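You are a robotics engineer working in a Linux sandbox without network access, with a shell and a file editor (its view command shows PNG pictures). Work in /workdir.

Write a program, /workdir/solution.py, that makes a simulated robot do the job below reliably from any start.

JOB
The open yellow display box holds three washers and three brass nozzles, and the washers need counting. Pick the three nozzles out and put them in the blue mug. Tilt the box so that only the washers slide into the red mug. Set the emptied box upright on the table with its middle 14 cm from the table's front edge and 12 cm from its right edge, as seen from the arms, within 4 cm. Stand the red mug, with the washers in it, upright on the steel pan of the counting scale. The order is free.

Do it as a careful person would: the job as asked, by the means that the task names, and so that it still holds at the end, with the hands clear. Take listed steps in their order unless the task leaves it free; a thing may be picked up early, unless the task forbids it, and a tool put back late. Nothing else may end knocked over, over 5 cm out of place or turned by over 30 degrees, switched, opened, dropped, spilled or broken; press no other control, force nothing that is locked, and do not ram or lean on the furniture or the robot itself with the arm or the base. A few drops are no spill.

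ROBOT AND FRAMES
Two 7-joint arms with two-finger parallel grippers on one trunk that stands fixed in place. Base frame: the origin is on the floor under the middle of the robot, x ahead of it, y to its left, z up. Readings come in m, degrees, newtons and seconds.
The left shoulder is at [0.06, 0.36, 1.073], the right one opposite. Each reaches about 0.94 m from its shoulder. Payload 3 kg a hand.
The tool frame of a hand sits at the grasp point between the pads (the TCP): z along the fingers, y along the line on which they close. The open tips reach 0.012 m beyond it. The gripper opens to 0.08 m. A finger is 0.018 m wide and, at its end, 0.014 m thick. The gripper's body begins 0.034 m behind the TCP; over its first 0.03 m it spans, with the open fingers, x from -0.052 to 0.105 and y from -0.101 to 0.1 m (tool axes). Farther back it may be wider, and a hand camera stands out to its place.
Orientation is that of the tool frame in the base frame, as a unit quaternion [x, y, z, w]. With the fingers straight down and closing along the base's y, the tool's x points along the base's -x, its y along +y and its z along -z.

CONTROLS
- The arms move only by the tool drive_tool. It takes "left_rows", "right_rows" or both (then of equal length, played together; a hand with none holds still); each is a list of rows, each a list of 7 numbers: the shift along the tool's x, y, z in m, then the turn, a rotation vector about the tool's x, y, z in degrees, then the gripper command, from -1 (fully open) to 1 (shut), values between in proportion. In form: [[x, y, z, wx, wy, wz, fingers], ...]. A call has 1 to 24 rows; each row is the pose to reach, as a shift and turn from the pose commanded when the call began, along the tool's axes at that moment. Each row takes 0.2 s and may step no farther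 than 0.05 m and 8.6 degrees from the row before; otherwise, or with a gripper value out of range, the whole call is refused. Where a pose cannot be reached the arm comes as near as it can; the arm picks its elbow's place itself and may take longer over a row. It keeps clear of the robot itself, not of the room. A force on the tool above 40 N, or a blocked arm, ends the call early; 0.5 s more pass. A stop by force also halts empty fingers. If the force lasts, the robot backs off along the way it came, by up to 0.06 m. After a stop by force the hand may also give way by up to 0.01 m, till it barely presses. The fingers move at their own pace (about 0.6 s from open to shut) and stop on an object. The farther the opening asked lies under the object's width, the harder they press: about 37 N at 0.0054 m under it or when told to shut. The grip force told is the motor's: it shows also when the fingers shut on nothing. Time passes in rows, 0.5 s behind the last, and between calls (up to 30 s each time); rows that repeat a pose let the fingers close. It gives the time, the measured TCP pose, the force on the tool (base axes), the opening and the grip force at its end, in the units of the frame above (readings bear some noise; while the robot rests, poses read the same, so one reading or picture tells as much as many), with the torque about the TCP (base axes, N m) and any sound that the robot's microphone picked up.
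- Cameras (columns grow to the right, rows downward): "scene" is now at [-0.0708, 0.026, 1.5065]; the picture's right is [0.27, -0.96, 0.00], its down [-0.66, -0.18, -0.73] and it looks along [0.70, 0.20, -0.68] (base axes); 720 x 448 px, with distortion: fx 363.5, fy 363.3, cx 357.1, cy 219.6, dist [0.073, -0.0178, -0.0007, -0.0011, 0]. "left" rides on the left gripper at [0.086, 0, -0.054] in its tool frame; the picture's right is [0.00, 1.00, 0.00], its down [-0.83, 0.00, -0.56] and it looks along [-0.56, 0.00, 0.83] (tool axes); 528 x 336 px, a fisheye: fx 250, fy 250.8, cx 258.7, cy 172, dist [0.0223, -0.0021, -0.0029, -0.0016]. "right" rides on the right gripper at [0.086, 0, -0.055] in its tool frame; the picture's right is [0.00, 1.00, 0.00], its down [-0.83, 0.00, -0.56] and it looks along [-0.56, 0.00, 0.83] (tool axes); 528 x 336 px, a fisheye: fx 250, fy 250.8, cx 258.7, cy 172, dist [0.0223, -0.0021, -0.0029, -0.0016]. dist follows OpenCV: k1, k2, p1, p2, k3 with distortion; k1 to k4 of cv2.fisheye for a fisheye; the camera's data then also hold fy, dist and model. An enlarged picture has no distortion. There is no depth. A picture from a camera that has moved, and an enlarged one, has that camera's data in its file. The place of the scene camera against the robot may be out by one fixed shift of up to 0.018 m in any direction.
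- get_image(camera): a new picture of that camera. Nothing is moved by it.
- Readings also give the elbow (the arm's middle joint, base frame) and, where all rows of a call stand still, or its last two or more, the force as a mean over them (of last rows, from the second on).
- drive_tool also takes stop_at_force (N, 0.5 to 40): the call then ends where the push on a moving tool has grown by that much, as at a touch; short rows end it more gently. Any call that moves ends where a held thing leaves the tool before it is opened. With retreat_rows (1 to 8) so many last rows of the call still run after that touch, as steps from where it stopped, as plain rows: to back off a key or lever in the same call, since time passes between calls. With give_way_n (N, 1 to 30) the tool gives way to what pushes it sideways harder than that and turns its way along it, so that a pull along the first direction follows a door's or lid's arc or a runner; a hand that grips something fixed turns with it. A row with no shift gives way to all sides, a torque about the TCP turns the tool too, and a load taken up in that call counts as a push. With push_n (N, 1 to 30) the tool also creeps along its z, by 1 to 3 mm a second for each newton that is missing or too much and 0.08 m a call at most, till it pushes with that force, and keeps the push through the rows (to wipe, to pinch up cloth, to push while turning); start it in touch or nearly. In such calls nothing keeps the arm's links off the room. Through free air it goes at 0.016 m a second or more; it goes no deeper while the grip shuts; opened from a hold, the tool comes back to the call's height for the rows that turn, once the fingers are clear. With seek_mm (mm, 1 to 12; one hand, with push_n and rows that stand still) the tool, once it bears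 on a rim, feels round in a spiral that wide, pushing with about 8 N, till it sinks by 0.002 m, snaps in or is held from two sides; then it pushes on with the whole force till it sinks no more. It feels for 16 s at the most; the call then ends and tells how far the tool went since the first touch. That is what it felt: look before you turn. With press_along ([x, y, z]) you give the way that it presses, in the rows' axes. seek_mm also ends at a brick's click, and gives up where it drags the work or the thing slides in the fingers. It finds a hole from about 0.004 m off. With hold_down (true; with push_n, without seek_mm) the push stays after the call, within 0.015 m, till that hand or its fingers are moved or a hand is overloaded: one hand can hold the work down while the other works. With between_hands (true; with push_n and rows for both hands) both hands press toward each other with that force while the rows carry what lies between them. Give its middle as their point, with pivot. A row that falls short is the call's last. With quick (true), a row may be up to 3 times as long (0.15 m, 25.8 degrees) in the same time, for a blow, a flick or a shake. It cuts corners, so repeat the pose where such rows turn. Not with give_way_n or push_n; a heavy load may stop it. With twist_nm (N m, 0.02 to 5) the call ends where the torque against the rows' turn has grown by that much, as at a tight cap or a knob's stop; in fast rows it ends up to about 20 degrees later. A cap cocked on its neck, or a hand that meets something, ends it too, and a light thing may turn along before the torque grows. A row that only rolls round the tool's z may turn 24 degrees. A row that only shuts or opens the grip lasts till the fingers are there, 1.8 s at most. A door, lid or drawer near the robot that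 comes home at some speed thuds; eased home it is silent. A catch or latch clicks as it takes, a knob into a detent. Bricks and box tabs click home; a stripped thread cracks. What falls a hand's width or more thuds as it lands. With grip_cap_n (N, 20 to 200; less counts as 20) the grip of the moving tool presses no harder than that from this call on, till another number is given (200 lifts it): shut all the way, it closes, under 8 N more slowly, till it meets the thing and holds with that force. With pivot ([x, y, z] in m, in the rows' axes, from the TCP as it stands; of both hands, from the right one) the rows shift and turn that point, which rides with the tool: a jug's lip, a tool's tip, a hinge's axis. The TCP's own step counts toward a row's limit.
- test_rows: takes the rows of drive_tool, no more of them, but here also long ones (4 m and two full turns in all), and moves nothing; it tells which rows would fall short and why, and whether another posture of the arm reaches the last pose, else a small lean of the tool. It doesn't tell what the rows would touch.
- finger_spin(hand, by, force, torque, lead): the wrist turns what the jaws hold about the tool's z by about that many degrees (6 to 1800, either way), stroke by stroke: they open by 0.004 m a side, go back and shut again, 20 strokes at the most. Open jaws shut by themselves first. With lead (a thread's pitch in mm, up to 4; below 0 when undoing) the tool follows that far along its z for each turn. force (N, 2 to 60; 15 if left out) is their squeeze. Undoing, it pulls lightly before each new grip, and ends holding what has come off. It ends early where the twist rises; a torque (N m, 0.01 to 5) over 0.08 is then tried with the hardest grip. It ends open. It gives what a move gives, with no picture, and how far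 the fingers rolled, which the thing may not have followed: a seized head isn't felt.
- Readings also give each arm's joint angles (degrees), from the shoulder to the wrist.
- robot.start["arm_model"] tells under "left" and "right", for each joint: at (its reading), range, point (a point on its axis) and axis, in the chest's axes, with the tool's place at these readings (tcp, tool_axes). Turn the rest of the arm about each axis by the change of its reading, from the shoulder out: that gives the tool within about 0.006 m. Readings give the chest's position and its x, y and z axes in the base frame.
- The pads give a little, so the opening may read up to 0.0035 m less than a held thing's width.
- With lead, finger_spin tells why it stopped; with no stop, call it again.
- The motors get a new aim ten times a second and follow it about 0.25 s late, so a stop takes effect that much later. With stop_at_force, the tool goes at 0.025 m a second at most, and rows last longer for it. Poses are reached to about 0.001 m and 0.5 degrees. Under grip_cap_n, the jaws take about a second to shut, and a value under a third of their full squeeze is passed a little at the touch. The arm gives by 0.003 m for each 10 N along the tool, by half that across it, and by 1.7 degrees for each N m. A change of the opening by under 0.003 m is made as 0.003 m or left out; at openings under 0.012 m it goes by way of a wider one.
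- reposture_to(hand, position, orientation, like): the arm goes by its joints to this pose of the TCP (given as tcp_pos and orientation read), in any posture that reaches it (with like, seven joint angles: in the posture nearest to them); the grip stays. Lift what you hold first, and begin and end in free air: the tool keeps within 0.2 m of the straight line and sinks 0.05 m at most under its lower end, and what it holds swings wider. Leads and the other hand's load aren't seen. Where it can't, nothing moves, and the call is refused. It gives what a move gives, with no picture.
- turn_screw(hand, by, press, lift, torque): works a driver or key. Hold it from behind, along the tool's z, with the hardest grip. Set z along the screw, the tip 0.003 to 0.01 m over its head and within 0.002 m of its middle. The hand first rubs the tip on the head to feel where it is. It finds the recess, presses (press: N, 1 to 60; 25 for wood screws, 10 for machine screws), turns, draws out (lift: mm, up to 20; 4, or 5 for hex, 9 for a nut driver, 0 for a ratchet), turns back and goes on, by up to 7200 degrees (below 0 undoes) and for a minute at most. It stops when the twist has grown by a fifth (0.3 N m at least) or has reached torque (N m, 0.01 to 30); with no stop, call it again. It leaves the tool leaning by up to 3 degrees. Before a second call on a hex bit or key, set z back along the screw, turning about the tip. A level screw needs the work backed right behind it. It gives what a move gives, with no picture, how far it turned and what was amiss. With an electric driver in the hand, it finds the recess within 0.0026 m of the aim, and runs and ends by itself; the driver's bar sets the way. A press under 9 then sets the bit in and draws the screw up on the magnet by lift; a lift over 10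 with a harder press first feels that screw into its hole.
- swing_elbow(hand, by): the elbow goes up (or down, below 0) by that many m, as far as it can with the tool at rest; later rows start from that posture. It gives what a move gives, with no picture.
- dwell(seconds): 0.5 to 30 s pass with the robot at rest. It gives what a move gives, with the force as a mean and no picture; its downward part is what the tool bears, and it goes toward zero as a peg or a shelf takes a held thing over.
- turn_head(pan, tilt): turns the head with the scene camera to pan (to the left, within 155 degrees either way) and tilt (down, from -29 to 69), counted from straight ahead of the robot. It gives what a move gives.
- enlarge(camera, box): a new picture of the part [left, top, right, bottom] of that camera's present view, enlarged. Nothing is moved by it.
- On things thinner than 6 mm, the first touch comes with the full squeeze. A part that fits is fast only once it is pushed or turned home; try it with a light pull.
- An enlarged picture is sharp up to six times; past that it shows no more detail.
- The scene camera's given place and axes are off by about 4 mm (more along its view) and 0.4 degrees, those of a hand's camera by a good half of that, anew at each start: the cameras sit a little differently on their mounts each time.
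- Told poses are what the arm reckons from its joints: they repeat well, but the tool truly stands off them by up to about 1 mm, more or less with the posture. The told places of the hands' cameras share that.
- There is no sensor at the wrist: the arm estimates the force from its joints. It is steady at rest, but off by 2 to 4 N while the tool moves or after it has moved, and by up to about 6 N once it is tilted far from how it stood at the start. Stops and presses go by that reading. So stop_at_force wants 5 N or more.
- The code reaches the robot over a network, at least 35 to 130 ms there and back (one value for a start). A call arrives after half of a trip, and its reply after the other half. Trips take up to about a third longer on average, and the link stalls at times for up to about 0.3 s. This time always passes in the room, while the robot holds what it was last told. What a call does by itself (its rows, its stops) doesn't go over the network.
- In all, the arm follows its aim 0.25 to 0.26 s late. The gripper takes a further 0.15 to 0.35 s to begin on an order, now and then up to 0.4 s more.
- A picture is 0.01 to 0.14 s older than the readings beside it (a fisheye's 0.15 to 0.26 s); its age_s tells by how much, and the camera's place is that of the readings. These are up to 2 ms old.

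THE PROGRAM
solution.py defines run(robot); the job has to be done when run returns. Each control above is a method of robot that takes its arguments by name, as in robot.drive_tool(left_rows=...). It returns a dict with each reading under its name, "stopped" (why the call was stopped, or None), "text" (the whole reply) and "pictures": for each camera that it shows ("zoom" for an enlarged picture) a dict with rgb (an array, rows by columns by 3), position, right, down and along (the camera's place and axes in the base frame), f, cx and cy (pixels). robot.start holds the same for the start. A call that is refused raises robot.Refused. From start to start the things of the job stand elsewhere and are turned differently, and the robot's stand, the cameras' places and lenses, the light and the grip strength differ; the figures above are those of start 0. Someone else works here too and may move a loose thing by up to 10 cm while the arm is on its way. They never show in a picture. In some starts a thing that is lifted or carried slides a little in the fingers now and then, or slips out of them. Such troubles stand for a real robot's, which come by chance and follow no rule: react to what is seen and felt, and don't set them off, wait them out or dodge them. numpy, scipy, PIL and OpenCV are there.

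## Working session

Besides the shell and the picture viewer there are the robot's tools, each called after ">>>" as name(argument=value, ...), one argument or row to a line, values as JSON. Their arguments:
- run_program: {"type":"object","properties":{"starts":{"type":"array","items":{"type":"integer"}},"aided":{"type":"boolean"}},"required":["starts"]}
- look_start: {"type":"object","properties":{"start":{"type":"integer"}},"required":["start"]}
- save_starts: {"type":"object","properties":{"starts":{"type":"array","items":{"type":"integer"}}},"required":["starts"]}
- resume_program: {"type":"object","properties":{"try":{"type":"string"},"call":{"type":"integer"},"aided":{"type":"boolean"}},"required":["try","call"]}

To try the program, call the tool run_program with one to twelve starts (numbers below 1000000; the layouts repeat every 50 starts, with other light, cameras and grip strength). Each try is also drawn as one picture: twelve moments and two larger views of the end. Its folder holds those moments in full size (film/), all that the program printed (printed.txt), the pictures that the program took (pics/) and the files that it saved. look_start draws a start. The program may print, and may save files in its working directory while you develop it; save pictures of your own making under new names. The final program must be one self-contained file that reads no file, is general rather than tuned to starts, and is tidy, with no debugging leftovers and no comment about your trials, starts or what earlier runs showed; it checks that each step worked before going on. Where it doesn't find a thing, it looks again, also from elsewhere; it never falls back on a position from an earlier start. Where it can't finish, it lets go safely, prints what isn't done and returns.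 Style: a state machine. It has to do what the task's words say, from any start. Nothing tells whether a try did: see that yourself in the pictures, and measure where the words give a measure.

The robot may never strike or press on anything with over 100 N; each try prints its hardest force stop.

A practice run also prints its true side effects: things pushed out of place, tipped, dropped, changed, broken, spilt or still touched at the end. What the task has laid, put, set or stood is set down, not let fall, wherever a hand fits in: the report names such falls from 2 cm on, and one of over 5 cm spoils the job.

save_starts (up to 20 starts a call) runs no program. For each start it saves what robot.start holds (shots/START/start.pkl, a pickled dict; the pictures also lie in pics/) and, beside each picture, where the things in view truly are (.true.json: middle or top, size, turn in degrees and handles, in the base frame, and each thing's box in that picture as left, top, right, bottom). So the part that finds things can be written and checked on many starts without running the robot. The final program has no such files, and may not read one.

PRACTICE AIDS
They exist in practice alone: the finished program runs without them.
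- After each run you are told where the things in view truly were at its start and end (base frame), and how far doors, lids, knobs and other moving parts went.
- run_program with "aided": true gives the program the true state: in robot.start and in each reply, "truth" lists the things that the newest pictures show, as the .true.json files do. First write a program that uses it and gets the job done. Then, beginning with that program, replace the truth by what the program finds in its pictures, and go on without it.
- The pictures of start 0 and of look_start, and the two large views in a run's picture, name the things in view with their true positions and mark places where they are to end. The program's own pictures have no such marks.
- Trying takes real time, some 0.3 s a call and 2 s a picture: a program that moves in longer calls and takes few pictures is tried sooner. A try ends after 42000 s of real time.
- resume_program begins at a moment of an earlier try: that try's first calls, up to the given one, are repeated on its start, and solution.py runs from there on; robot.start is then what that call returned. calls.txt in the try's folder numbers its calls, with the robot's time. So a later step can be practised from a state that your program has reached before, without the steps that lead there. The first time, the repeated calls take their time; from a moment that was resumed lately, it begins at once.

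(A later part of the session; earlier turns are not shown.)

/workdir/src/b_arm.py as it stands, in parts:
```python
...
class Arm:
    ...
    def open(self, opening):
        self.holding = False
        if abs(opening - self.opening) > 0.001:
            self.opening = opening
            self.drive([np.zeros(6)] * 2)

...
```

```bash
cd /workdir; wc -l src/* dev/*.py; cat src/a_head.py
```

```text
  204 src/a_head.py
  204 src/b_arm.py
   38 src/c_pic.py
  290 src/e_job.py
   29 dev/aid_log.py
   17 dev/aid_truth.py
   48 dev/kin.py
   18 dev/lay.py
   45 dev/lib0.py
   12 dev/mont.py
   46 dev/pourstudy.py
   34 dev/slips.py
  985 total
"""Sort the yellow display box: nozzles to the blue mug, washers to the red mug on the scale.

The right arm brings the box forward to where the left arm reaches it. The left arm picks
the nozzles out, pours the washers over a corner of the box, sets the box on its mark and
carries the red mug to the scale. Lengths are in metres and angles in degrees, in the base
frame unless said otherwise.
"""
from dataclasses import dataclass
from itertools import product

import cv2
import numpy as np
from scipy.optimize import least_squares
from scipy.spatial.transform import Rotation

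# Sizes of the furniture and the things.
TABLE_Z = 0.74
BOX_HALF = np.array([0.06, 0.075])
BOX_HEIGHT, BOX_FLOOR, BOX_WALL = 0.05, 0.004, 0.002
MUG_RADIUS, MUG_INNER, MUG_HEIGHT, MUG_FLOOR, MUG_HANDLE = 0.043, 0.037, 0.08, 0.004, 0.075
PAN_HALF = np.array([0.085, 0.125])
PAN_Z, PAN_LIP = 0.82, 0.008
SCALE_HALF, SCALE_AHEAD = np.array([0.165, 0.155]), 0.055
NOZZLE_LENGTH, NOZZLE_HEX, NOZZLE_RADIUS = 0.045, 0.014, 0.012
WASHER_RADIUS, WASHER_THICK = 0.012, 0.003

# What the job asks for.
COUNT = 3
BOX_MARK = np.array([0.14, 0.12])

UP = np.array([0.0, 0.0, 1.0])
FINGERS_DOWN = np.diag([-1.0, 1.0, -1.0])
CAMERA_IN_TOOL = np.array([0.086, 0.0, -0.054])
CAMERA_SLANT = 34.0
FULL_OPENING = 0.08


class Setback(Exception):
    """A step did not work out; the state machine looks again and goes on from what it sees."""


# ---------------------------------------------------------------- geometry

def rotation(axis, degrees):
    """Rotation matrix about a unit axis."""
    x, y, z = axis
    cross = np.array([[0, -z, y], [z, 0, -x], [-y, x, 0]])
    angle = np.radians(degrees)
    return np.eye(3) + np.sin(angle) * cross + (1 - np.cos(angle)) * cross @ cross


def heading(degrees):
    """Level unit vector(s) in the given direction(s)."""
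    angle = np.radians(degrees)
    return np.stack([np.cos(angle), np.sin(angle), np.zeros_like(angle)], axis=-1)


def bearing(vector):
    return float(np.degrees(np.arctan2(vector[1], vector[0])))


def wrapped(degrees, middle=0.0, period=360.0):
    return (degrees - middle + period / 2) % period - period / 2 + middle


def at_height(point, z):
    return np.array([point[0], point[1], z])


def level_distance(a, b):
    return float(np.hypot(a[0] - b[0], a[1] - b[1]))


def grid(xs, ys, zs):
    return np.array(list(product(xs, ys, zs)), float)


@dataclass
class Pose:
    """A frame: its origin, and its axes as columns."""
    point: np.ndarray
    axes: np.ndarray

    def __matmul__(self, other):
        return Pose(self.point + self.axes @ other.point, self.axes @ other.axes)

    def inverse(self):
        return Pose(-self.axes.T @ self.point, self.axes.T)

    def place(self, local):
        return np.asarray(local) @ self.axes.T + self.point

    def shifted(self, by):
        return Pose(self.point + by, self.axes)

    @property
    def yaw(self):
        return bearing(self.axes[:, 0])


def upright(point, yaw):
    return Pose(np.asarray(point, float), rotation(UP, yaw))


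def tool_pose(point, yaw, lean=0.0):
    """Fingers down with the camera looking along yaw; a positive lean raises the camera."""
    return Pose(np.asarray(point, float), rotation(UP, yaw) @ rotation((0, 1, 0), lean) @ FINGERS_DOWN)


def view_pose(target, yaw, height, slant):
    """Tool pose whose camera sees the target from that height, slanting, clear of the fingers."""
    tool = tool_pose(np.zeros(3), yaw, CAMERA_SLANT - 8 - slant)
    camera = target + height * (UP - np.tan(np.radians(slant)) * heading(yaw))
    return tool.shifted(camera - tool.place(CAMERA_IN_TOOL))


def eased(count):
    """Fractions of a path that start and end slowly; the largest step is under 1.5 / count."""
    t = np.arange(1, count + 1) / count
    return t * t * (3 - 2 * t)


# ---------------------------------------------------------------- things and room

@dataclass
class Mug:
    foot: np.ndarray
    handle: float = None

    @property
    def rim(self):
        return self.foot + MUG_HEIGHT * UP

    def solids(self):
        if self.handle is None:
            return [Solid(self.rim, (0, 0), 0, MUG_HANDLE)]
        middle = self.rim + (MUG_RADIUS + MUG_HANDLE) / 2 * heading(self.handle)
        return [Solid(self.rim, (0, 0), 0, MUG_RADIUS),
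                Solid(middle, ((MUG_HANDLE - MUG_RADIUS) / 2, 0.008), self.handle)]


@dataclass
class Nozzle:
    """The middle of its hexagon, on the surface under it; for a lying one, where its tip points."""
    foot: np.ndarray
    lying: float = None

    def solids(self):
        if self.lying is None:
            return [Solid(self.foot + NOZZLE_HEX * UP, (0, 0), 0, NOZZLE_RADIUS),
                    Solid(self.foot + NOZZLE_LENGTH * UP, (0, 0), 0, NOZZLE_RADIUS / 2)]
        middle = self.foot + (NOZZLE_LENGTH - NOZZLE_HEX) / 2 * heading(self.lying)
        return [Solid(middle + 2 * NOZZLE_RADIUS * UP, (NOZZLE_LENGTH / 2, NOZZLE_RADIUS), self.lying)]


@dataclass
class Solid:
    """An upright block, grown by a radius, that reaches down from its top."""
    top: np.ndarray
    half: tuple
    yaw: float
    radius: float = 0.0

    def distance(self, points):
        local = (points - self.top) @ rotation(UP, self.yaw)
        out = np.abs(local[:, :2]) - self.half
        aside = np.linalg.norm(np.maximum(out, 0), axis=1) + np.minimum(out.max(axis=1), 0) - self.radius
        return np.maximum(aside, local[:, 2])


def box_solids(box):
    walls = []
    for axis, sign in product((0, 1), (-1, 1)):
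        middle, half = np.array([0, 0, BOX_HEIGHT]), BOX_HALF.copy()
        middle[axis], half[axis] = sign * (BOX_HALF[axis] - BOX_WALL / 2), BOX_WALL / 2
        walls.append(Solid(box.place(middle), half, box.yaw))
    return walls


def scale_solid(pan):
    return Solid(pan.place([-SCALE_AHEAD, 0, PAN_LIP]), SCALE_HALF, pan.yaw)


def clearance(points, solids):
    return min((float(solid.distance(points).min()) for solid in solids), default=1.0)


def finger_points(opening):
    """Points on the two fingers, in tool axes."""
    profile = [(0.012, 0, 0.014), (0.004, 0, 0.014), (-0.005, 0, 0.014), (-0.012, 0.006, 0.019),
               (-0.02, 0.012, 0.024), (-0.034, 0.012, 0.024)]
    return np.array([(x, side * (opening / 2 + y), z) for z, inner, outer in profile
                     for x, y, side in product((-0.01, 0, 0.01), np.linspace(inner, outer, 4), (-1, 1))])


HAND_POINTS = np.vstack([
    grid((-0.022, 0, 0.022), np.linspace(-0.101, 0.101, 15), (-0.034,)),
    grid((-0.03, 0.03), np.linspace(-0.101, 0.101, 9), (-0.06, -0.1)),
    grid((-0.055,), (-0.018, 0.018), (-0.045, -0.086)),
    grid((0.075, 0.09, 0.108), (-0.018, 0.018), (-0.047, -0.085)),
    grid((-0.045, 0, 0.045), (-0.045, 0, 0.045), (-0.15, -0.22, -0.29))])
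BOX_POINTS = np.array([(x, y, z) for x, y, z in grid(np.linspace(-1, 1, 9), np.linspace(-1, 1, 9), (0, 0.5, 1))
                       if max(abs(x), abs(y)) == 1]) * [*BOX_HALF, BOX_HEIGHT]
```

```bash
cd /workdir; cat src/b_arm.py src/c_pic.py
```

```text
# ---------------------------------------------------------------- the arms

class Linkage:
    """The joints of one arm, to foresee whether and in what posture it follows a path."""

    def __init__(self, model, chest):
        self.rest = np.array(model["at"], float)
        self.low, self.high = np.array(model["range"], float).T
        self.points = chest.place(model["point"])
        axes = np.array(model["axis"]) @ chest.axes.T
        self.axes = axes / np.linalg.norm(axes, axis=1, keepdims=True)
        self.tool = chest @ Pose(np.array(model["tcp"]),
                                 Rotation.from_matrix(np.transpose(model["tool_axes"])).as_matrix())

    def forward(self, angles):
        turned, moved = np.eye(3), np.zeros(3)
        points, axes = [], []
        for point, axis, angle in zip(self.points, self.axes, angles - self.rest):
            points.append(turned @ point + moved)
            axes.append(turned @ axis)
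            turned = turned @ rotation(axis, angle)
            moved = points[-1] - turned @ point
        return Pose(moved, turned) @ self.tool, np.array(points), np.array(axes)

    def solve(self, angles, goal):
        """The nearest joint angles that reach the goal, or None."""
        for _ in range(12):
            tool, points, axes = self.forward(angles)
            off = goal.axes @ tool.axes.T
            error = np.r_[goal.point - tool.point, 0.15 * (off - off.T)[[2, 0, 1], [1, 2, 0]]]
            if error @ error < 0.001 ** 2:
                return angles
            jacobian = np.vstack([np.cross(axes, tool.point - points).T, 0.3 * axes.T])
            step = np.degrees(jacobian.T @ np.linalg.solve(jacobian @ jacobian.T + 1e-4 * np.eye(6), error))
            angles = np.clip(angles + step * min(1, 12 / np.abs(step).max()), self.low, self.high)
        return None

    def follow(self, angles, path):
        """The last angles and the ease of the path: degrees to spare at the joints' ends, less jerks."""
        ease = 90.0
        for goal in path:
            after = self.solve(angles, goal)
            if after is None:
                return None, -np.inf
            spare = np.minimum(after - self.low, self.high - after).min()
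            ease = min(ease, spare, 60 - 2 * np.abs(after - angles).max())
            angles = after
        return angles, ease


class Arm:
    TRAVEL_Z = TABLE_Z + 0.17

    def __init__(self, robot, name, state):
        self.robot, self.name, self.state = robot, name, state
        chest = Pose(np.array(robot.start["chest position"]), np.transpose(robot.start["chest axes"]))
        self.linkage = Linkage(robot.start["arm_model"][name], chest)
        self.shoulder = self.linkage.points[0]
        self.side = 1 if name == "left" else -1
        self.opening = min(self.width, FULL_OPENING)
        self.holding = False

    @property
    def pose(self):
        return Pose(np.array(self.state[self.name + "_tcp_pos"]),
                    Rotation.from_quat(self.state[self.name + "_orientation"]).as_matrix())

    @property
    def angles(self):
        return np.array(self.state[self.name + "_joint angles"], float)

    @property
    def width(self):
        return self.state[self.name + "_gripper_width"]

    def outward(self, point):
        return bearing(point - self.shoulder)

    # Paths

    def yaw_and_tilt(self, pose):
        """Splits an orientation into a yaw within the wrist's travel and the tilt that remains."""
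        turn = pose.axes @ FINGERS_DOWN
        yaw = np.degrees(np.arctan2(turn[1, 0] - turn[0, 1], turn[0, 0] + turn[1, 1]))
        yaw = wrapped(yaw, self.outward(pose.point) - 45 * self.side)
        return yaw, Rotation.from_matrix(rotation(UP, -yaw) @ turn).as_rotvec(degrees=True)

    def line(self, start, goal, pace=1.0):
        (yaw0, tilt0), (yaw1, tilt1) = self.yaw_and_tilt(start), self.yaw_and_tilt(goal)
        turn = abs(yaw1 - yaw0) + np.linalg.norm(tilt1 - tilt0)
        steps = max(np.linalg.norm(goal.point - start.point) / 0.045, turn / 8) / pace
        return [Pose(start.point + t * (goal.point - start.point),
                     rotation(UP, yaw0 + t * (yaw1 - yaw0))
                     @ Rotation.from_rotvec(tilt0 + t * (tilt1 - tilt0), degrees=True).as_matrix() @ FINGERS_DOWN)
                for t in eased(int(1.5 * steps) + 1)]

    def through(self, goals, pace=1.0, start=None):
        path = [start or self.pose]
        for goal in goals:
            path += self.line(path[-1], goal, pace)
        return path[1:]

    def route(self, goal, pace=1.0, start=None):
        """A path to the goal that crosses the table above everything on it."""
        start = start or self.pose
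        ends = [end.shifted((self.TRAVEL_Z - end.point[2]) * UP)
                for end in (start, goal) if end.point[2] < self.TRAVEL_Z - 0.005]
        return self.through(ends + [goal], pace, start)

    def ease(self, path):
        return self.linkage.follow(self.angles, path)[1]

    def easiest(self, goals):
        """The first of the goals that the arm reaches with ease, else the easiest, else None."""
        best, best_ease = None, 3.0
        for goal in goals:
            ease = self.ease(self.route(goal))
            if ease > 15:
                return goal
            if ease > best_ease:
                best, best_ease = goal, ease
        return best

    # Motion

    def drive(self, rows, **options):
        fingers = 1 - 2 * self.opening / FULL_OPENING
        rows = [[*map(float, row), float(fingers)] for row in rows]
        reply = self.robot.drive_tool(**{self.name + "_rows": rows}, **options)
        self.state.update(reply)
        if self.holding and self.width < 0.001:
            self.holding = False
            raise Setback(f"the {self.name} hand lost what it held")
        return reply["stopped"]

    def play(self, path, **options):
        """Drives along the path and tells whether it was stopped."""
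        path = path + path[-1:]
        calls = -(-len(path) // 24)
        size = -(-len(path) // calls)
        for first in range(0, len(path), size):
            base = self.pose.inverse()
            steps = [base @ pose for pose in path[first:first + size]]
            rows = [np.r_[step.point, Rotation.from_matrix(step.axes).as_rotvec(degrees=True)] for step in steps]
            if self.drive(limited(rows), **options):
                return True
            miss = self.pose.inverse() @ path[first:first + size][-1]
            if np.linalg.norm(miss.point) > 0.008 or np.trace(miss.axes) < 1 + 2 * np.cos(np.radians(4)):
                raise Setback(f"the {self.name} arm fell short")
        return False

    def follow(self, path):
        if self.play(path):
            raise Setback(f"the {self.name} arm was stopped on its way")

    def move(self, goal, pace=1.0):
        self.follow(self.line(self.pose, goal, pace))

    def go(self, goal, pace=1.0):
        self.follow(self.route(goal, pace))

    def feel(self, goal):
        """Moves slowly toward the goal and tells whether it touched something on the way."""
        return self.play(self.line(self.pose, goal, 0.5), stop_at_force=6)

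    def open(self, opening):
        self.holding = False
        if abs(opening - self.opening) > 0.001:
            self.opening = opening
            self.drive([np.zeros(6)] * 2)

    def grasp(self, thinnest, thickest):
        self.opening = 0.0
        self.drive([np.zeros(6)] * 6, grip_cap_n=40)
        if not thinnest <= self.width <= thickest:
            raise Setback(f"the {self.name} hand shut to {self.width * 1000:.1f} mm and does not hold the thing")
        self.holding = True

    # Camera

    def picture(self):
        return Picture(self.robot.get_image(camera=self.name)["pictures"][self.name])

    def close_up(self, wide, points):
        """An enlarged picture of the part of a wide one that shows the points."""
        pixels = wide.project(points)
        low = np.clip(pixels.min(axis=0), 0, wide.size - 20)
        high = np.clip(pixels.max(axis=0), low + 20, wide.size)
        reply = self.robot.enlarge(camera=self.name, box=[int(v) for v in (*low, *high)])
        return Picture(reply["pictures"]["zoom"])


def limited(rows):
    """The rows, each held back as far as needed to stay within the step that a row may make."""
    kept = [np.zeros(6)]
    for row in rows:
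        step = row - kept[-1]
        turn = (Rotation.from_rotvec(kept[-1][3:], degrees=True).inv()
                * Rotation.from_rotvec(row[3:], degrees=True)).magnitude()
        excess = max(np.linalg.norm(step[:3]) / 0.049, np.degrees(turn) / 8.4, 1.0)
        kept.append(kept[-1] + step / excess)
    return kept[1:]


# ---------------------------------------------------------------- pictures

class Picture:
    def __init__(self, data):
        self.rgb = np.asarray(data["rgb"], np.float32)
        self.size = np.array(self.rgb.shape[1::-1])
        self.position = np.array(data["position"], float)
        self.axes = np.array([data["right"], data["down"], data["along"]], float)
        self.focal = np.array([data["f"], data.get("fy", data["f"])])
        self.centre = np.array([data["cx"], data["cy"]])
        self.fisheye = data.get("model") == "fisheye"
        self.dist = np.array(data.get("dist", np.zeros(5)), float)

    def project(self, points):
        """Pixels (column, row) of points of any array shape; far outside for those out of view."""
        x, y, z = np.moveaxis((np.asarray(points) - self.position) @ self.axes.T, -1, 0)
        radius = np.maximum(np.hypot(x, y), 1e-9)
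        angle = np.arctan2(radius, z)
        if self.fisheye:
            bent = angle * np.polyval([*self.dist[::-1], 1], angle ** 2)
        else:
            plane = np.tan(np.minimum(angle, 1.1))
            bent = plane * np.polyval([*self.dist[1::-1], 1], plane ** 2)
        bent = np.where(angle < 1.06, bent, 50.0)
        return np.stack([x, y], axis=-1) * (bent / radius)[..., None] * self.focal + self.centre

    def sample(self, points, image=None, outside=np.nan):
        """Values of the image (the colours if none is given) where the points show."""
        image = self.rgb if image is None else image
        pixels = self.project(points).astype(np.float32)
        flat = pixels.reshape(-1, 2)
        padded = np.resize(flat, (-(-len(flat) // 256), 256, 2))
        values = cv2.remap(image, padded, None, cv2.INTER_LINEAR, borderMode=cv2.BORDER_REPLICATE)
        values = values.reshape(-1, *image.shape[2:])[:len(flat)]
        values[((flat < 0) | (flat > self.size - 1)).any(axis=1)] = outside
        return values.reshape(*pixels.shape[:-1], *image.shape[2:])
```

```bash
cd /workdir; cat src/e_job.py; cat dev/aid_truth.py dev/aid_log.py
```

```text
# ---------------------------------------------------------------- grips and paths for the things

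@dataclass
class WallGrip:
    """The tool in the box's frame, and the signs of the corner that lies opposite."""
    tool: Pose
    corner: np.ndarray


def wall_grips(for_pouring):
    """Pinches on a wall: in its middle to carry, or near its end and leaning off the spout to pour."""
    for wall, side in product((0, 90, 180, 270), (-90, 90)):
        out, along = heading(wall).round(), heading(wall + side).round()
        half = np.r_[BOX_HALF, 0]
        point = out * (half - BOX_WALL / 2) + (BOX_HEIGHT - 0.011) * UP + for_pouring * along * (half - 0.03)
        yield WallGrip(tool_pose(point, wall - side, -15 * for_pouring), -(out + along))


class Pour:
    """Poses of the box that tilt it over one corner, with that corner's lip over the mug."""
    READY, BRINK, EMPTY = 50, 80, 122

    def __init__(self, corner, mug, toward):
        self.lip = corner * np.r_[BOX_HALF, 0] + BOX_HEIGHT * UP
        self.hinge = heading(bearing(corner) + 90)
        self.yaw = toward - bearing(corner)
        self.spot = mug.rim - 0.02 * heading(toward)
        self.toward = toward

    def box_at(self, tilt, spot=None, yaw=None):
        axes = rotation(UP, self.yaw if yaw is None else yaw) @ rotation(self.hinge, tilt)
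        cosine = np.cos(np.radians(tilt))
        height = self.spot[2] + 0.011 + cosine * (BOX_HEIGHT + 0.008 if cosine > 0 else 0.014)
        return Pose(at_height(self.spot if spot is None else spot, height) - axes @ self.lip, axes)

    def approach(self, box):
        """From level above the box's place to the first tilt at the mug."""
        start = box.place(self.lip)
        turn = wrapped(self.yaw - box.yaw)
        steps = max(level_distance(start, self.spot) / 0.02, np.hypot(turn, self.READY) / 4)
        return [self.box_at(self.READY * t, start + t * (self.spot - start), box.yaw + t * turn)
                for t in np.r_[0, eased(int(1.5 * steps) + 1)]]

    def tilting(self, first, last, step):
        return [self.box_at(tilt) for tilt in np.linspace(first, last, int(abs(last - first) / step) + 1)]


def hand_clearance(tool, opening, solids):
    return clearance(tool.place(np.vstack([finger_points(opening), HAND_POINTS])), solids)


# ---------------------------------------------------------------- the job

class Job:
    MOST_SETBACKS = 12

    def __init__(self, robot):
        self.robot = robot
        state = robot.dwell(seconds=0.5)
        self.left, self.right = Arm(robot, "left", state), Arm(robot, "right", state)
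        self.corner = self.pan = self.box = None
        self.mugs = {"red": None, "blue": None}
        self.nozzles_in = 0

    def run(self):
        state = self.survey
        while state:
            print("state", state.__name__, self.left.state["clock"])
            state = state()

    def solids(self, but=()):
        parts = {"scale": [scale_solid(self.pan)], "box": box_solids(self.box),
                 **{colour: mug.solids() for colour, mug in self.mugs.items()}}
        return [solid for name, part in parts.items() if name not in but for solid in part]

    def other(self, arm):
        return self.right if arm is self.left else self.left

    def park(self, arm):
        goal = tool_pose([0.42, 0.5 * arm.side, 1.12], 0)
        if np.linalg.norm(arm.pose.point - goal.point) > 0.02:
            arm.go(goal)

    def view(self, arm, target, height, slant, yaws=None):
        outward = arm.outward(target)
        yaws = yaws or [outward + turn * arm.side for turn in (0, -45, -90, 45, -135, -180)]
        goal = arm.easiest(view_pose(target, yaw, height, slant) for yaw in yaws)
        arm.open(FULL_OPENING)
        arm.go(goal)
        return arm.picture()

    def survey(self):
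        self.right.go(tool_pose([0.5, -0.2, 1.08], 0, 15))
        self.left.go(tool_pose([0.5, 0.25, 1.08], 0, 15))
        pictures = [self.right.picture(), self.left.picture()]
        self.robot.get_image(camera="scene")
        self.corner = find_corner(pictures[0])
        self.box = find_box(pictures[0])
        self.mugs = {colour: find_mug(pictures[1], colour) for colour in self.mugs}
        self.left.go(tool_pose([0.68, 0.17, 1.08], 0, 5))
        self.pan = find_pan(self.left.picture())
        return self.fetch_box

    def work_spot(self):
        best, best_score = None, -np.inf
        for x, y in product(np.arange(0.09, 0.3, 0.01), np.arange(0.11, 0.3, 0.01)):
            spot = upright(self.corner.place([x, y, 0]), self.corner.yaw)
            reach = level_distance(spot.point, self.left.shoulder)
            room = clearance(spot.place(BOX_POINTS), self.solids(but=["box"]))
            score = min(room, 0.14) - 3 * max(reach - 0.73, 0) - 0.1 * np.hypot(x - 0.17, y - 0.12)
            if score > best_score:
                best, best_score = spot, score
        return best

    def take_box(self, arm, grip):
        arm.open(0.03)
        arm.go((self.box @ grip.tool).shifted(0.08 * UP))
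        self.box = find_box(arm.picture(), self.box)
        tool = self.box @ grip.tool
        arm.follow(arm.through([tool.shifted(0.04 * UP), tool], 0.6))
        arm.grasp(0.001, 0.006)
        arm.picture()

    def set_down(self, arm, tool, opening):
        arm.move(tool.shifted(0.01 * UP), 0.5)
        touched = arm.feel(tool.shifted(-0.008 * UP))
        print("set down", touched, arm.pose.point - tool.point)
        arm.open(opening)
        arm.move(arm.pose.shifted(0.05 * UP))

    def fetch_box(self):
        arm = self.right
        self.park(self.left)
        self.box = find_box(self.view(arm, self.box.place(BOX_HEIGHT * UP), 0.22, 15, [90, 45, 135]), self.box)
        spot = self.work_spot()
        best, best_score = None, -np.inf
        for grip in wall_grips(False):
            start, end = self.box @ grip.tool, spot @ grip.tool
            room = min(hand_clearance(tool, 0.03, self.solids(but=["box"])) for tool in (start, end))
            ease = arm.ease(arm.route(start) + arm.line(start, end))
            score = min(room, 0.03) * 1000 + min(ease, 30) - 100 * np.hypot(*grip.tool.point[:2])
            if score > best_score:
                best, best_score = grip, score
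        self.take_box(arm, best)
        end = spot @ best.tool
        arm.follow(arm.through([arm.pose.shifted(0.015 * UP), end.shifted(0.015 * UP)], 0.5))
        arm.picture()
        self.set_down(arm, end, 0.03)
        self.box = spot
        self.park(arm)
        return self.move_nozzle

    def move_nozzle(self):
        arm = self.left
        wide = self.view(arm, self.box.place(BOX_HEIGHT * UP), 0.2, 15, [-90, -135, -45])
        self.box = find_box(wide, self.box)
        nozzles = find_nozzles(arm.close_up(wide, self.box.place(BOX_POINTS)), self.box)
        if not nozzles:
            return self.pour
        best, best_score = None, -np.inf
        for nozzle, yaw in product(nozzles, range(-180, 60, 15)):
            tool = tool_pose(nozzle.foot + 0.035 * UP, yaw)
            solids = self.solids() + [s for other in nozzles if other is not nozzle for s in other.solids()]
            near = clearance(tool.place(finger_points(0.03)), solids)
            room = clearance(tool.place(HAND_POINTS), solids)
            score = min(near, 0.015) + min(room, 0.02) - 1e-5 * abs(yaw + 90) + 0.01 * nozzle.foot[1]
            if score > best_score:
                best, best_score = (nozzle, yaw), score
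        nozzle, yaw = best
        arm.open(0.03)
        arm.go(tool_pose(nozzle.foot + 0.1 * UP, yaw))
        nozzle = min(find_nozzles(arm.picture(), self.box), key=lambda n: level_distance(n.foot, nozzle.foot))
        tool = tool_pose(nozzle.foot + 0.035 * UP, yaw)
        arm.follow(arm.through([tool.shifted(0.04 * UP), tool], 0.6))
        arm.grasp(0.004, 0.014)
        print("nozzle width", arm.width)
        arm.picture()
        mug = self.mugs["blue"]
        slot = [-60, 180, 60][self.nozzles_in]
        yaw = wrapped(slot, -60, 180)
        lean = -6 * np.cos(np.radians(slot - yaw))
        z = mug.rim[2] + 0.06
        try:
            arm.follow(arm.through([tool_pose(at_height(tool.point, z), best[1]), tool_pose(at_height(mug.rim, z), yaw)], 0.7))
        except Setback as trouble:
            print("TROUBLE", trouble, arm.state["stopped"], arm.pose.point)
            self.view(arm, at_height(arm.pose.point, TABLE_Z), 0.3, 15)
            return self.move_nozzle
        mug = self.mugs["blue"] = find_mug(arm.picture(), "blue", mug)
        tool = tool_pose(mug.rim + 0.006 * heading(slot), yaw, lean)
        tool = tool.shifted(0.029 * tool.axes[:, 2])
        arm.follow(arm.through([tool.shifted(0.075 * UP), tool.shifted(0.045 * UP)], 0.6))
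        touched = arm.feel(tool)
        print("in mug", touched, arm.pose.point - tool.point, arm.width)
        arm.open(arm.width + 0.008)
        arm.move(arm.pose.shifted(0.08 * UP), 0.6)
        self.nozzles_in += 1
        wide = self.view(arm, mug.rim, 0.15, 8)
        arm.close_up(wide, mug.rim + MUG_RADIUS * heading(np.arange(0, 360, 45)))
        return self.move_nozzle

    def plan_pour(self, arm, grips):
        mug, solids = self.mugs["red"], self.solids(but=["box"])
        best, best_score = None, -np.inf
        for grip in grips:
            tool = self.box @ grip.tool
            room = hand_clearance(tool, 0.03, solids)
            angles, ease = arm.linkage.follow(arm.angles, arm.route(tool) + arm.line(tool, tool.shifted(0.1 * UP)))
            if room < 0.005 or angles is None:
                continue
            for turn in (-90, -105, -75, -120, -60, 90, 105, 75, 120):
                pour = Pour(grip.corner, mug, arm.outward(mug.foot) + turn)
                path = [box @ grip.tool for box in pour.approach(self.box)[::2] + pour.tilting(pour.READY, pour.EMPTY, 6)]
                free = min(clearance(pose.place(HAND_POINTS), solids) for pose in path[::2])
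                score = (min(ease, arm.linkage.follow(angles, path)[1], 40) + 1000 * min(room, free, 0.025)
                         - 0.03 * abs(wrapped(pour.yaw - self.box.yaw)) - 10 * (turn > 0))
                if score > best_score:
                    best, best_score = (grip, pour), score
        print("pour plan", best_score, best[0].tool.point, best[1].toward)
        return best

    def pour(self):
        arm = self.left
        self.mugs["red"] = find_mug(self.view(arm, self.mugs["red"].rim, 0.17, 25), "red", self.mugs["red"])
        mug = self.mugs["red"]
        grip, pour = self.plan_pour(arm, wall_grips(True))
        self.take_box(arm, grip)
        path = [box @ grip.tool for box in pour.approach(self.box)]
        arm.follow(arm.line(arm.pose, path[0], 0.5) + path[1:])
        arm.picture()
        arm.follow([box @ grip.tool for box in pour.tilting(pour.READY, pour.BRINK, 4)])
        print("brink", arm.angles)
        arm.picture()
        self.robot.get_image(camera="scene")
        self.right.go(tool_pose([0.6, -0.3, 1.15], 75, -10))
        self.right.close_up(self.right.picture(), mug.rim + 0.1 * heading(np.arange(0, 360, 45)))
        for first, last in ((80, 98), (98, 104), (104, 110), (110, 116), (116, 122)):
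            arm.follow([box @ grip.tool for box in pour.tilting(first, last, 1.5)])
            print("tilt", last, arm.angles, arm.state.get("heard"))
        arm.picture()
        self.park(self.right)
        mark = upright(self.corner.place(np.r_[BOX_MARK, 0]), self.box.yaw)
        back = pour.tilting(pour.EMPTY, pour.READY, 5) + pour.approach(mark)[::-1]
        arm.follow([box @ grip.tool for box in back])
        arm.picture()
        self.set_down(arm, mark @ grip.tool, 0.03)
        self.box = mark
        wide = self.view(arm, self.box.place(BOX_HEIGHT * UP), 0.2, 15, [-90, -135, -45])
        arm.close_up(wide, self.box.place(BOX_POINTS))
        wide = self.view(arm, mug.rim, 0.15, 3)
        arm.close_up(wide, mug.rim + MUG_RADIUS * heading(np.arange(0, 360, 45)))
        return self.carry_mug

    def carry_mug(self):
        arm = self.left
        mug = self.mugs["red"] = find_mug(self.view(arm, self.mugs["red"].rim, 0.17, 25), "red", self.mugs["red"])
        solids = self.solids(but=["red"])
        best, best_score = None, -np.inf
        for at, side in product(range(0, 360, 15), (-90, 90)):
            if abs(wrapped(at - mug.handle)) < 45:
                continue
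            tool = tool_pose(mug.rim + 0.039 * heading(at) - 0.012 * UP, at + side)
            score = (1000 * min(hand_clearance(tool, 0.03, solids), 0.03) + min(arm.ease(arm.route(tool)), 30)
                     - 0.05 * abs(wrapped(at - arm.outward(self.pan.point) - 180)) - 0.05 * abs(wrapped(at + side + 90)))
            if score > best_score:
                best, best_score = (at, side), score
        at, side = best
        grip = tool_pose(0.039 * heading(at) + (MUG_HEIGHT - 0.012) * UP, at + side)
        arm.open(0.03)
        arm.go(grip.shifted(mug.foot + 0.08 * UP))
        mug = find_mug(arm.picture(), "red", mug)
        tool = grip.shifted(mug.foot)
        arm.follow(arm.through([tool.shifted(0.04 * UP), tool], 0.6))
        arm.grasp(0.002, 0.009)
        arm.picture()
        lifted = tool.shifted(0.105 * UP)
        outward = arm.outward(self.pan.point)
        ends = [upright(self.pan.point - back * heading(outward), wrapped(outward + 180 + turn - at)) @ grip
                for back in (0, 0.015, 0.03) for turn in (0, 30, -30, 60, -60)]
        end = next(end for end in ends if arm.ease(arm.through([lifted, end.shifted(0.025 * UP), end, end.shifted(0.05 * UP)])) > 15)
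        arm.follow(arm.through([lifted, end.shifted(0.025 * UP)], 0.5))
        arm.picture()
        self.set_down(arm, end, 0.03)
        wide = self.view(arm, (end @ grip.inverse()).point + MUG_HEIGHT * UP, 0.15, 45)
        self.park(arm)
        return None


def run(robot):
    Job(robot).run()
# truth-based perception for development
TRUTH = {}
def _all(name): return [t for t in TRUTH['now'] if t['name'] == name]
def _mug(t):
    h = np.array(t['handles'][0]) - t['centre']; a = bearing(h)
    return Mug(at_height(np.array(t['centre']) - 0.016 * heading(a), t['foot_top_z'][0]), a)
def find_corner(pic): return upright(at_height(np.array(TRUTH['packing table']['centre']) - [0.5, 0.82, 0], TABLE_Z), 0)
def find_box(pic, near=None):
    t = TRUTH['display box']; return upright(at_height(t['centre'], TABLE_Z), wrapped(t['yaw'] + 90, 0, 180))
def find_pan(pic): return upright(TRUTH['scale pan']['top'], 0)
def find_mug(pic, colour, near=None):
    if near is None:
        m = sorted((_mug(t) for t in TRUTH['start'] if t['name'] == 'enamel mug'), key=lambda m: m.foot[1])
        return m[colour == 'blue']
    return min((_mug(t) for t in _all('enamel mug')), key=lambda m: level_distance(m.foot, near.foot))
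def find_nozzles(pic, box):
    return [Nozzle(at_height(t['centre'], t['foot_top_z'][0])) for t in _all('glue nozzle') if level_distance(t['centre'], box.point) < 0.09]


# development wrapper: logs every call with the truth
import pickle as _pickle
TRUTH = globals().get('TRUTH', {})
class _Proxy:
    def __init__(s, robot):
        s._r = robot; s.start = robot.start; s.Refused = robot.Refused; s.log = []; s.state = None
        TRUTH['start'] = robot.start.get('truth'); s._note('start', {}, robot.start)
    def _note(s, name, kw, r):
        if 'truth' in r:
            TRUTH['now'] = r['truth']
            for t in r['truth']: TRUTH[t['name']] = t
        import inspect
        who = [f.function for f in inspect.stack(0)[2:9]]
        s.log.append(dict(call=name, kw=kw, who=who, **{k: v for k, v in r.items() if k not in ('pictures', 'arm_model')},
                          pics={c: {k: v for k, v in p.items() if k != 'rgb'} for c, p in r.get('pictures', {}).items()}))
        if name != 'start':
            m = [l[:130] for l in r['text'].split('\n') if name not in ('get_image', 'enlarge') and not l.startswith(('left_', 'right_', 'chest', 'head', 'clock')) and 'allow' not in l and 'as much as was asked' not in l]
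            if m: print('   note', len(s.log) - 1, r.get('clock'), m)
    def __getattr__(s, name):
        def call(**kw):
            r = getattr(s._r, name)(**kw); s._note(name, kw, r); return r
        return call
_run = run
def run(robot):
    p = _Proxy(robot)
    try: _run(p)
    finally: _pickle.dump(p.log, open('log.pkl', 'wb'))
```

```bash
cd /workdir; ls runs runs/008_start5 runs/008_start5/pics; cat runs/008_start5/pics/$(ls runs/008_start5/pics | grep json | sed -n 5p); cat dev/lib0.py dev/mont.py dev/slips.py; ls shots/3 shots/3/pics
```

```text
runs:
003_start0
004_start0
005_start0
006_start0
007_start0
008_start1
008_start2
008_start3
008_start4
008_start5
008_start6
008_start7
008_start8

runs/008_start5:
calls.txt
film
film.png
log.pkl
pics
printed.txt
solution.py

runs/008_start5/pics:
000_left.json
000_left.png
000_right.json
000_right.png
000_scene.json
000_scene.png
004_right.json
004_right.png
005_left.json
005_left.png
006_scene.json
006_scene.png
008_left.json
008_left.png
012_right.json
012_right.png
016_right.json
016_right.png
020_right.json
020_right.png
023_right.json
023_right.png
033_left.json
033_left.png
034_zoom.json
034_zoom.png
038_left.json
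038_left.png
042_left.json
042_left.png
047_left.json
047_left.png
049_left.json
049_left.png
050_zoom.json
050_zoom.png
054_left.json
054_left.png
057_left.json
057_left.png
061_left.json
061_left.png
071_left.json
071_left.png
072_zoom.json
072_zoom.png
075_left.json
075_left.png
076_zoom.json
076_zoom.png
079_left.json
079_left.png
083_left.json
083_left.png
087_left.json
087_left.png
096_left.json
096_left.png
097_zoom.json
097_zoom.png
099_left.json
099_left.png
100_zoom.json
100_zoom.png
104_left.json
104_left.png
107_left.json
107_left.png
113_left.json
113_left.png
116_left.json
116_left.png
117_zoom.json
117_zoom.png
119_left.json
119_left.png
123_left.json
123_left.png
126_left.json
126_left.png
131_left.json
131_left.png
133_left.json
133_left.png
134_scene.json
134_scene.png
136_right.json
136_right.png
137_zoom.json
137_zoom.png
144_left.json
144_left.png
150_left.json
150_left.png
158_left.json
158_left.png
159_zoom.json
159_zoom.png
162_left.json
162_left.png
163_zoom.json
163_zoom.png
165_left.json
165_left.png
168_left.json
168_left.png
172_left.json
172_left.png
175_left.json
175_left.png
183_left.json
183_left.png
{"position": [0.4308, 0.2501, 1.1527], "right": [0.0003, 1.0, -0.0028], "down": [0.943, 0.0006, 0.3326], "along": [0.3326, -0.0027, -0.943], "f": 250.0, "cx": 258.7, "cy": 172.0, "fy": 250.8, "dist": [0.0223, -0.0021, -0.0029, -0.0016], "model": "fisheye", "age_s": 0.219}import numpy as np, cv2, pickle, time
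from scipy.spatial.transform import Rotation as Rot
DOWN=np.diag([-1.,1.,-1.])
def Rz(a): return Rot.from_euler('z',a,degrees=True).as_matrix()
def Ry(a): return Rot.from_euler('y',a,degrees=True).as_matrix()
def Rx(a): return Rot.from_euler('x',a,degrees=True).as_matrix()
class B:
    def __init__(s,robot):
        s.r=robot; s.last=robot.start; s.g={'left':-1,'right':-1}; s.n=0
    def pose(s,h):
        return np.array(s.last[h+'_tcp_pos']),Rot.from_quat(s.last[h+'_orientation']).as_matrix()
    def move(s,h,p,R,g=None,step=0.04,ang=7,**kw):
        if g is not None: s.g[h]=g
        while True:
            p0,R0=s.pose(h)
            d=R0.T@(np.array(p)-p0); w=Rot.from_matrix(R0.T@R).as_rotvec(degrees=True)
            n=max(1,int(np.ceil(max(np.linalg.norm(d)/step,np.linalg.norm(w)/ang))))
            rows=[[*(d*i/n),*(w*i/n),s.g[h]] for i in range(1,min(n,24)+1)]
            s.last=s.r.drive_tool(**{h+'_rows':[[float(x) for x in r] for r in rows]},**kw)
            m=notes(s.last)
            if m: print('   note',h,s.last['clock'],m)
            if n<=24 or s.last['stopped']: return s.last
    def save(s,name,pic):
        pickle.dump(pic,open(name+'.pkl','wb'))
        cv2.imwrite(name+'.png',pic['rgb'][...,::-1])
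    def path(s,h,poses,g=None,**kw):
        if g is not None: s.g[h]=g
        for k in range(0,len(poses),24):
            p0,R0=s.pose(h)
            rows=[[*(R0.T@(p-p0)),*Rot.from_matrix(R0.T@R).as_rotvec(degrees=True),s.g[h]] for p,R in poses[k:k+24]]
            s.last=s.r.drive_tool(**{h+'_rows':[[float(x) for x in r] for r in rows]},**kw)
        return s.last
    def grip(s,h,g,n=4,**kw):
        s.g[h]=g
        s.last=s.r.drive_tool(**{h+'_rows':[[0,0,0,0,0,0,g]]*n},**kw)
        return s.last
    def shot(s,cam,name,box=None):
        r=s.r.get_image(camera=cam) if box is None else s.r.enlarge(camera=cam,box=box)
        s.save(name,list(r['pictures'].values())[0]); return r.get('truth')
def brief(r,h,tag=''):
    print(tag,r['clock'],r[h+'_tcp_pos'],r[h+'_contact_force'],r[h+'_gripper_width'],r[h+'_finger_force'],r[h+'_joint angles'],[l for l in r['text'].split('\n') if not l.startswith(('left_','right_','chest','head','clock')) and 'allow' not in l])
def gw(w): return 1-w/0.04
def tr(T,n): return [(t['centre'],t['yaw'],t['tilt']) for t in T if n in t['name']]

def notes(r): return [l[:200] for l in r['text'].split('\n') if not l.startswith(('left_','right_','chest','head','clock')) and 'allow' not in l]
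import sys
from PIL import Image
def mont(files,cols,out='/workdir/dev/m.png',scale=1):
    ims=[Image.open(f).convert('RGB') if isinstance(f,str) else Image.fromarray(f) for f in files]
    ims=[m.resize((int(m.width*scale),int(m.height*scale)),Image.LANCZOS) for m in ims]
    w=max(m.width for m in ims); rows=[ims[i:i+cols] for i in range(0,len(ims),cols)]
    W=Image.new('RGB',(w*cols,sum(max(m.height for m in r) for r in rows))); y=0
    for r in rows:
        for i,m in enumerate(r): W.paste(m,(w*i,y))
        y+=max(m.height for m in r)
    W.save(out)
if __name__=='__main__': mont(sys.argv[3:],int(sys.argv[1]),scale=float(sys.argv[2]))
import pickle,sys,numpy as np
from scipy.spatial.transform import Rotation as Rot
def things(e,n): return [t for t in e.get('truth') or [] if t['name']==n]
for d in sys.argv[1:]:
    try: L=pickle.load(open(d+'/log.pkl','rb'))
    except Exception as x: print(d,'no log'); continue
    out=[]; held={}; last={}; clock=0; S=None
    for i,e in enumerate(L):
        if 'left_tcp_pos' in e: S=e
        if S is None: continue
        holding=False
        for h in ('left','right'):
            p=np.array(S[h+'_tcp_pos']); R=Rot.from_quat(S[h+'_orientation']).as_matrix()
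            if S[h+'_finger_force']>10 and S[h+'_gripper_width']>0.001:
                holding=True
                w=S[h+'_gripper_width']; st=[x for x in e['who'] if x in('carry_mug','pour','fetch_box','place_box','move_nozzle','take_box','bring_box')]
                n='enamel mug' if 'carry_mug' in st else 'glue nozzle' if w>0.005 else 'display box'
                c=sorted(things(e,n),key=lambda t:np.linalg.norm(t['centre']-p))
                if not c or np.linalg.norm(c[0]['centre']-p)>(0.03 if 'nozzle' in n else 0.12): continue
                rel=R.T@(c[0]['centre']-p)*1000
                if h not in held: held[h]=rel; t0=S['clock']; held[h+'t']=t0
                elif np.linalg.norm(rel-held[h])>3.2:
                    out.append(f"  call {i} t={S['clock']} (+{S['clock']-held[h+'t']:.1f}) {n} slid {(rel-held[h]).round(0)} tilt {c[0]['tilt']} w {w} {st[-1:] }"); held[h]=rel
            else: held.pop(h,None)
        if 'left the tool' in str(e.get('stopped')): out.append(f"  call {i} t={S['clock']} LOST {[x for x in e['who'] if x not in ('drive','play','follow','move','go','call')][:2]}")
        for n in ('display box','enamel mug'):
            for t in things(e,n):
                c=np.array(t['centre']); known=last.setdefault(n,[])
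                if not known or (n=='enamel mug' and len(known)<2 and np.linalg.norm(known[0]-c)>0.12): known.append(c); continue
                k=int(np.argmin([np.linalg.norm(x-c) for x in known])); dd=np.linalg.norm(known[k]-c)
                if dd>0.012 and not holding and not last.get('h'): out.append(f"  call {i} t={S['clock']} {n} moved {known[k]}->{c} yaw {t['yaw']} tilt {t['tilt']} {[x for x in e['who'] if x not in ('drive','play','follow','move','go','call')][:2]}")
                known[k]=c
        last['h']=holding
    print(d); print('\n'.join(out))
shots/3:
pics
start.pkl

shots/3/pics:
000_left.json
000_left.png
000_left.true.json
000_right.json
000_right.png
000_right.true.json
000_scene.json
000_scene.png
000_scene.true.json
```

```bash
cd /workdir; sed -i -e '/print("state"/d' -e '/print("set down"/d' -e '/print("nozzle width"/d' -e '/print("in mug"/d' -e '/print("pour plan"/d' -e '/print("brink"/d' -e '/print("tilt"/d' src/e_job.py
cat src/a_head.py src/b_arm.py src/c_pic.py dev/aid_truth.py src/e_job.py dev/aid_log.py > solution.py; python -c "import ast;ast.parse(open('solution.py').read())"; grep -n print solution.py
```

```text
646:            print("TROUBLE", trouble, arm.state["stopped"], arm.pose.point)
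766:            if m: print('   note', len(s.log) - 1, r.get('clock'), m)
```

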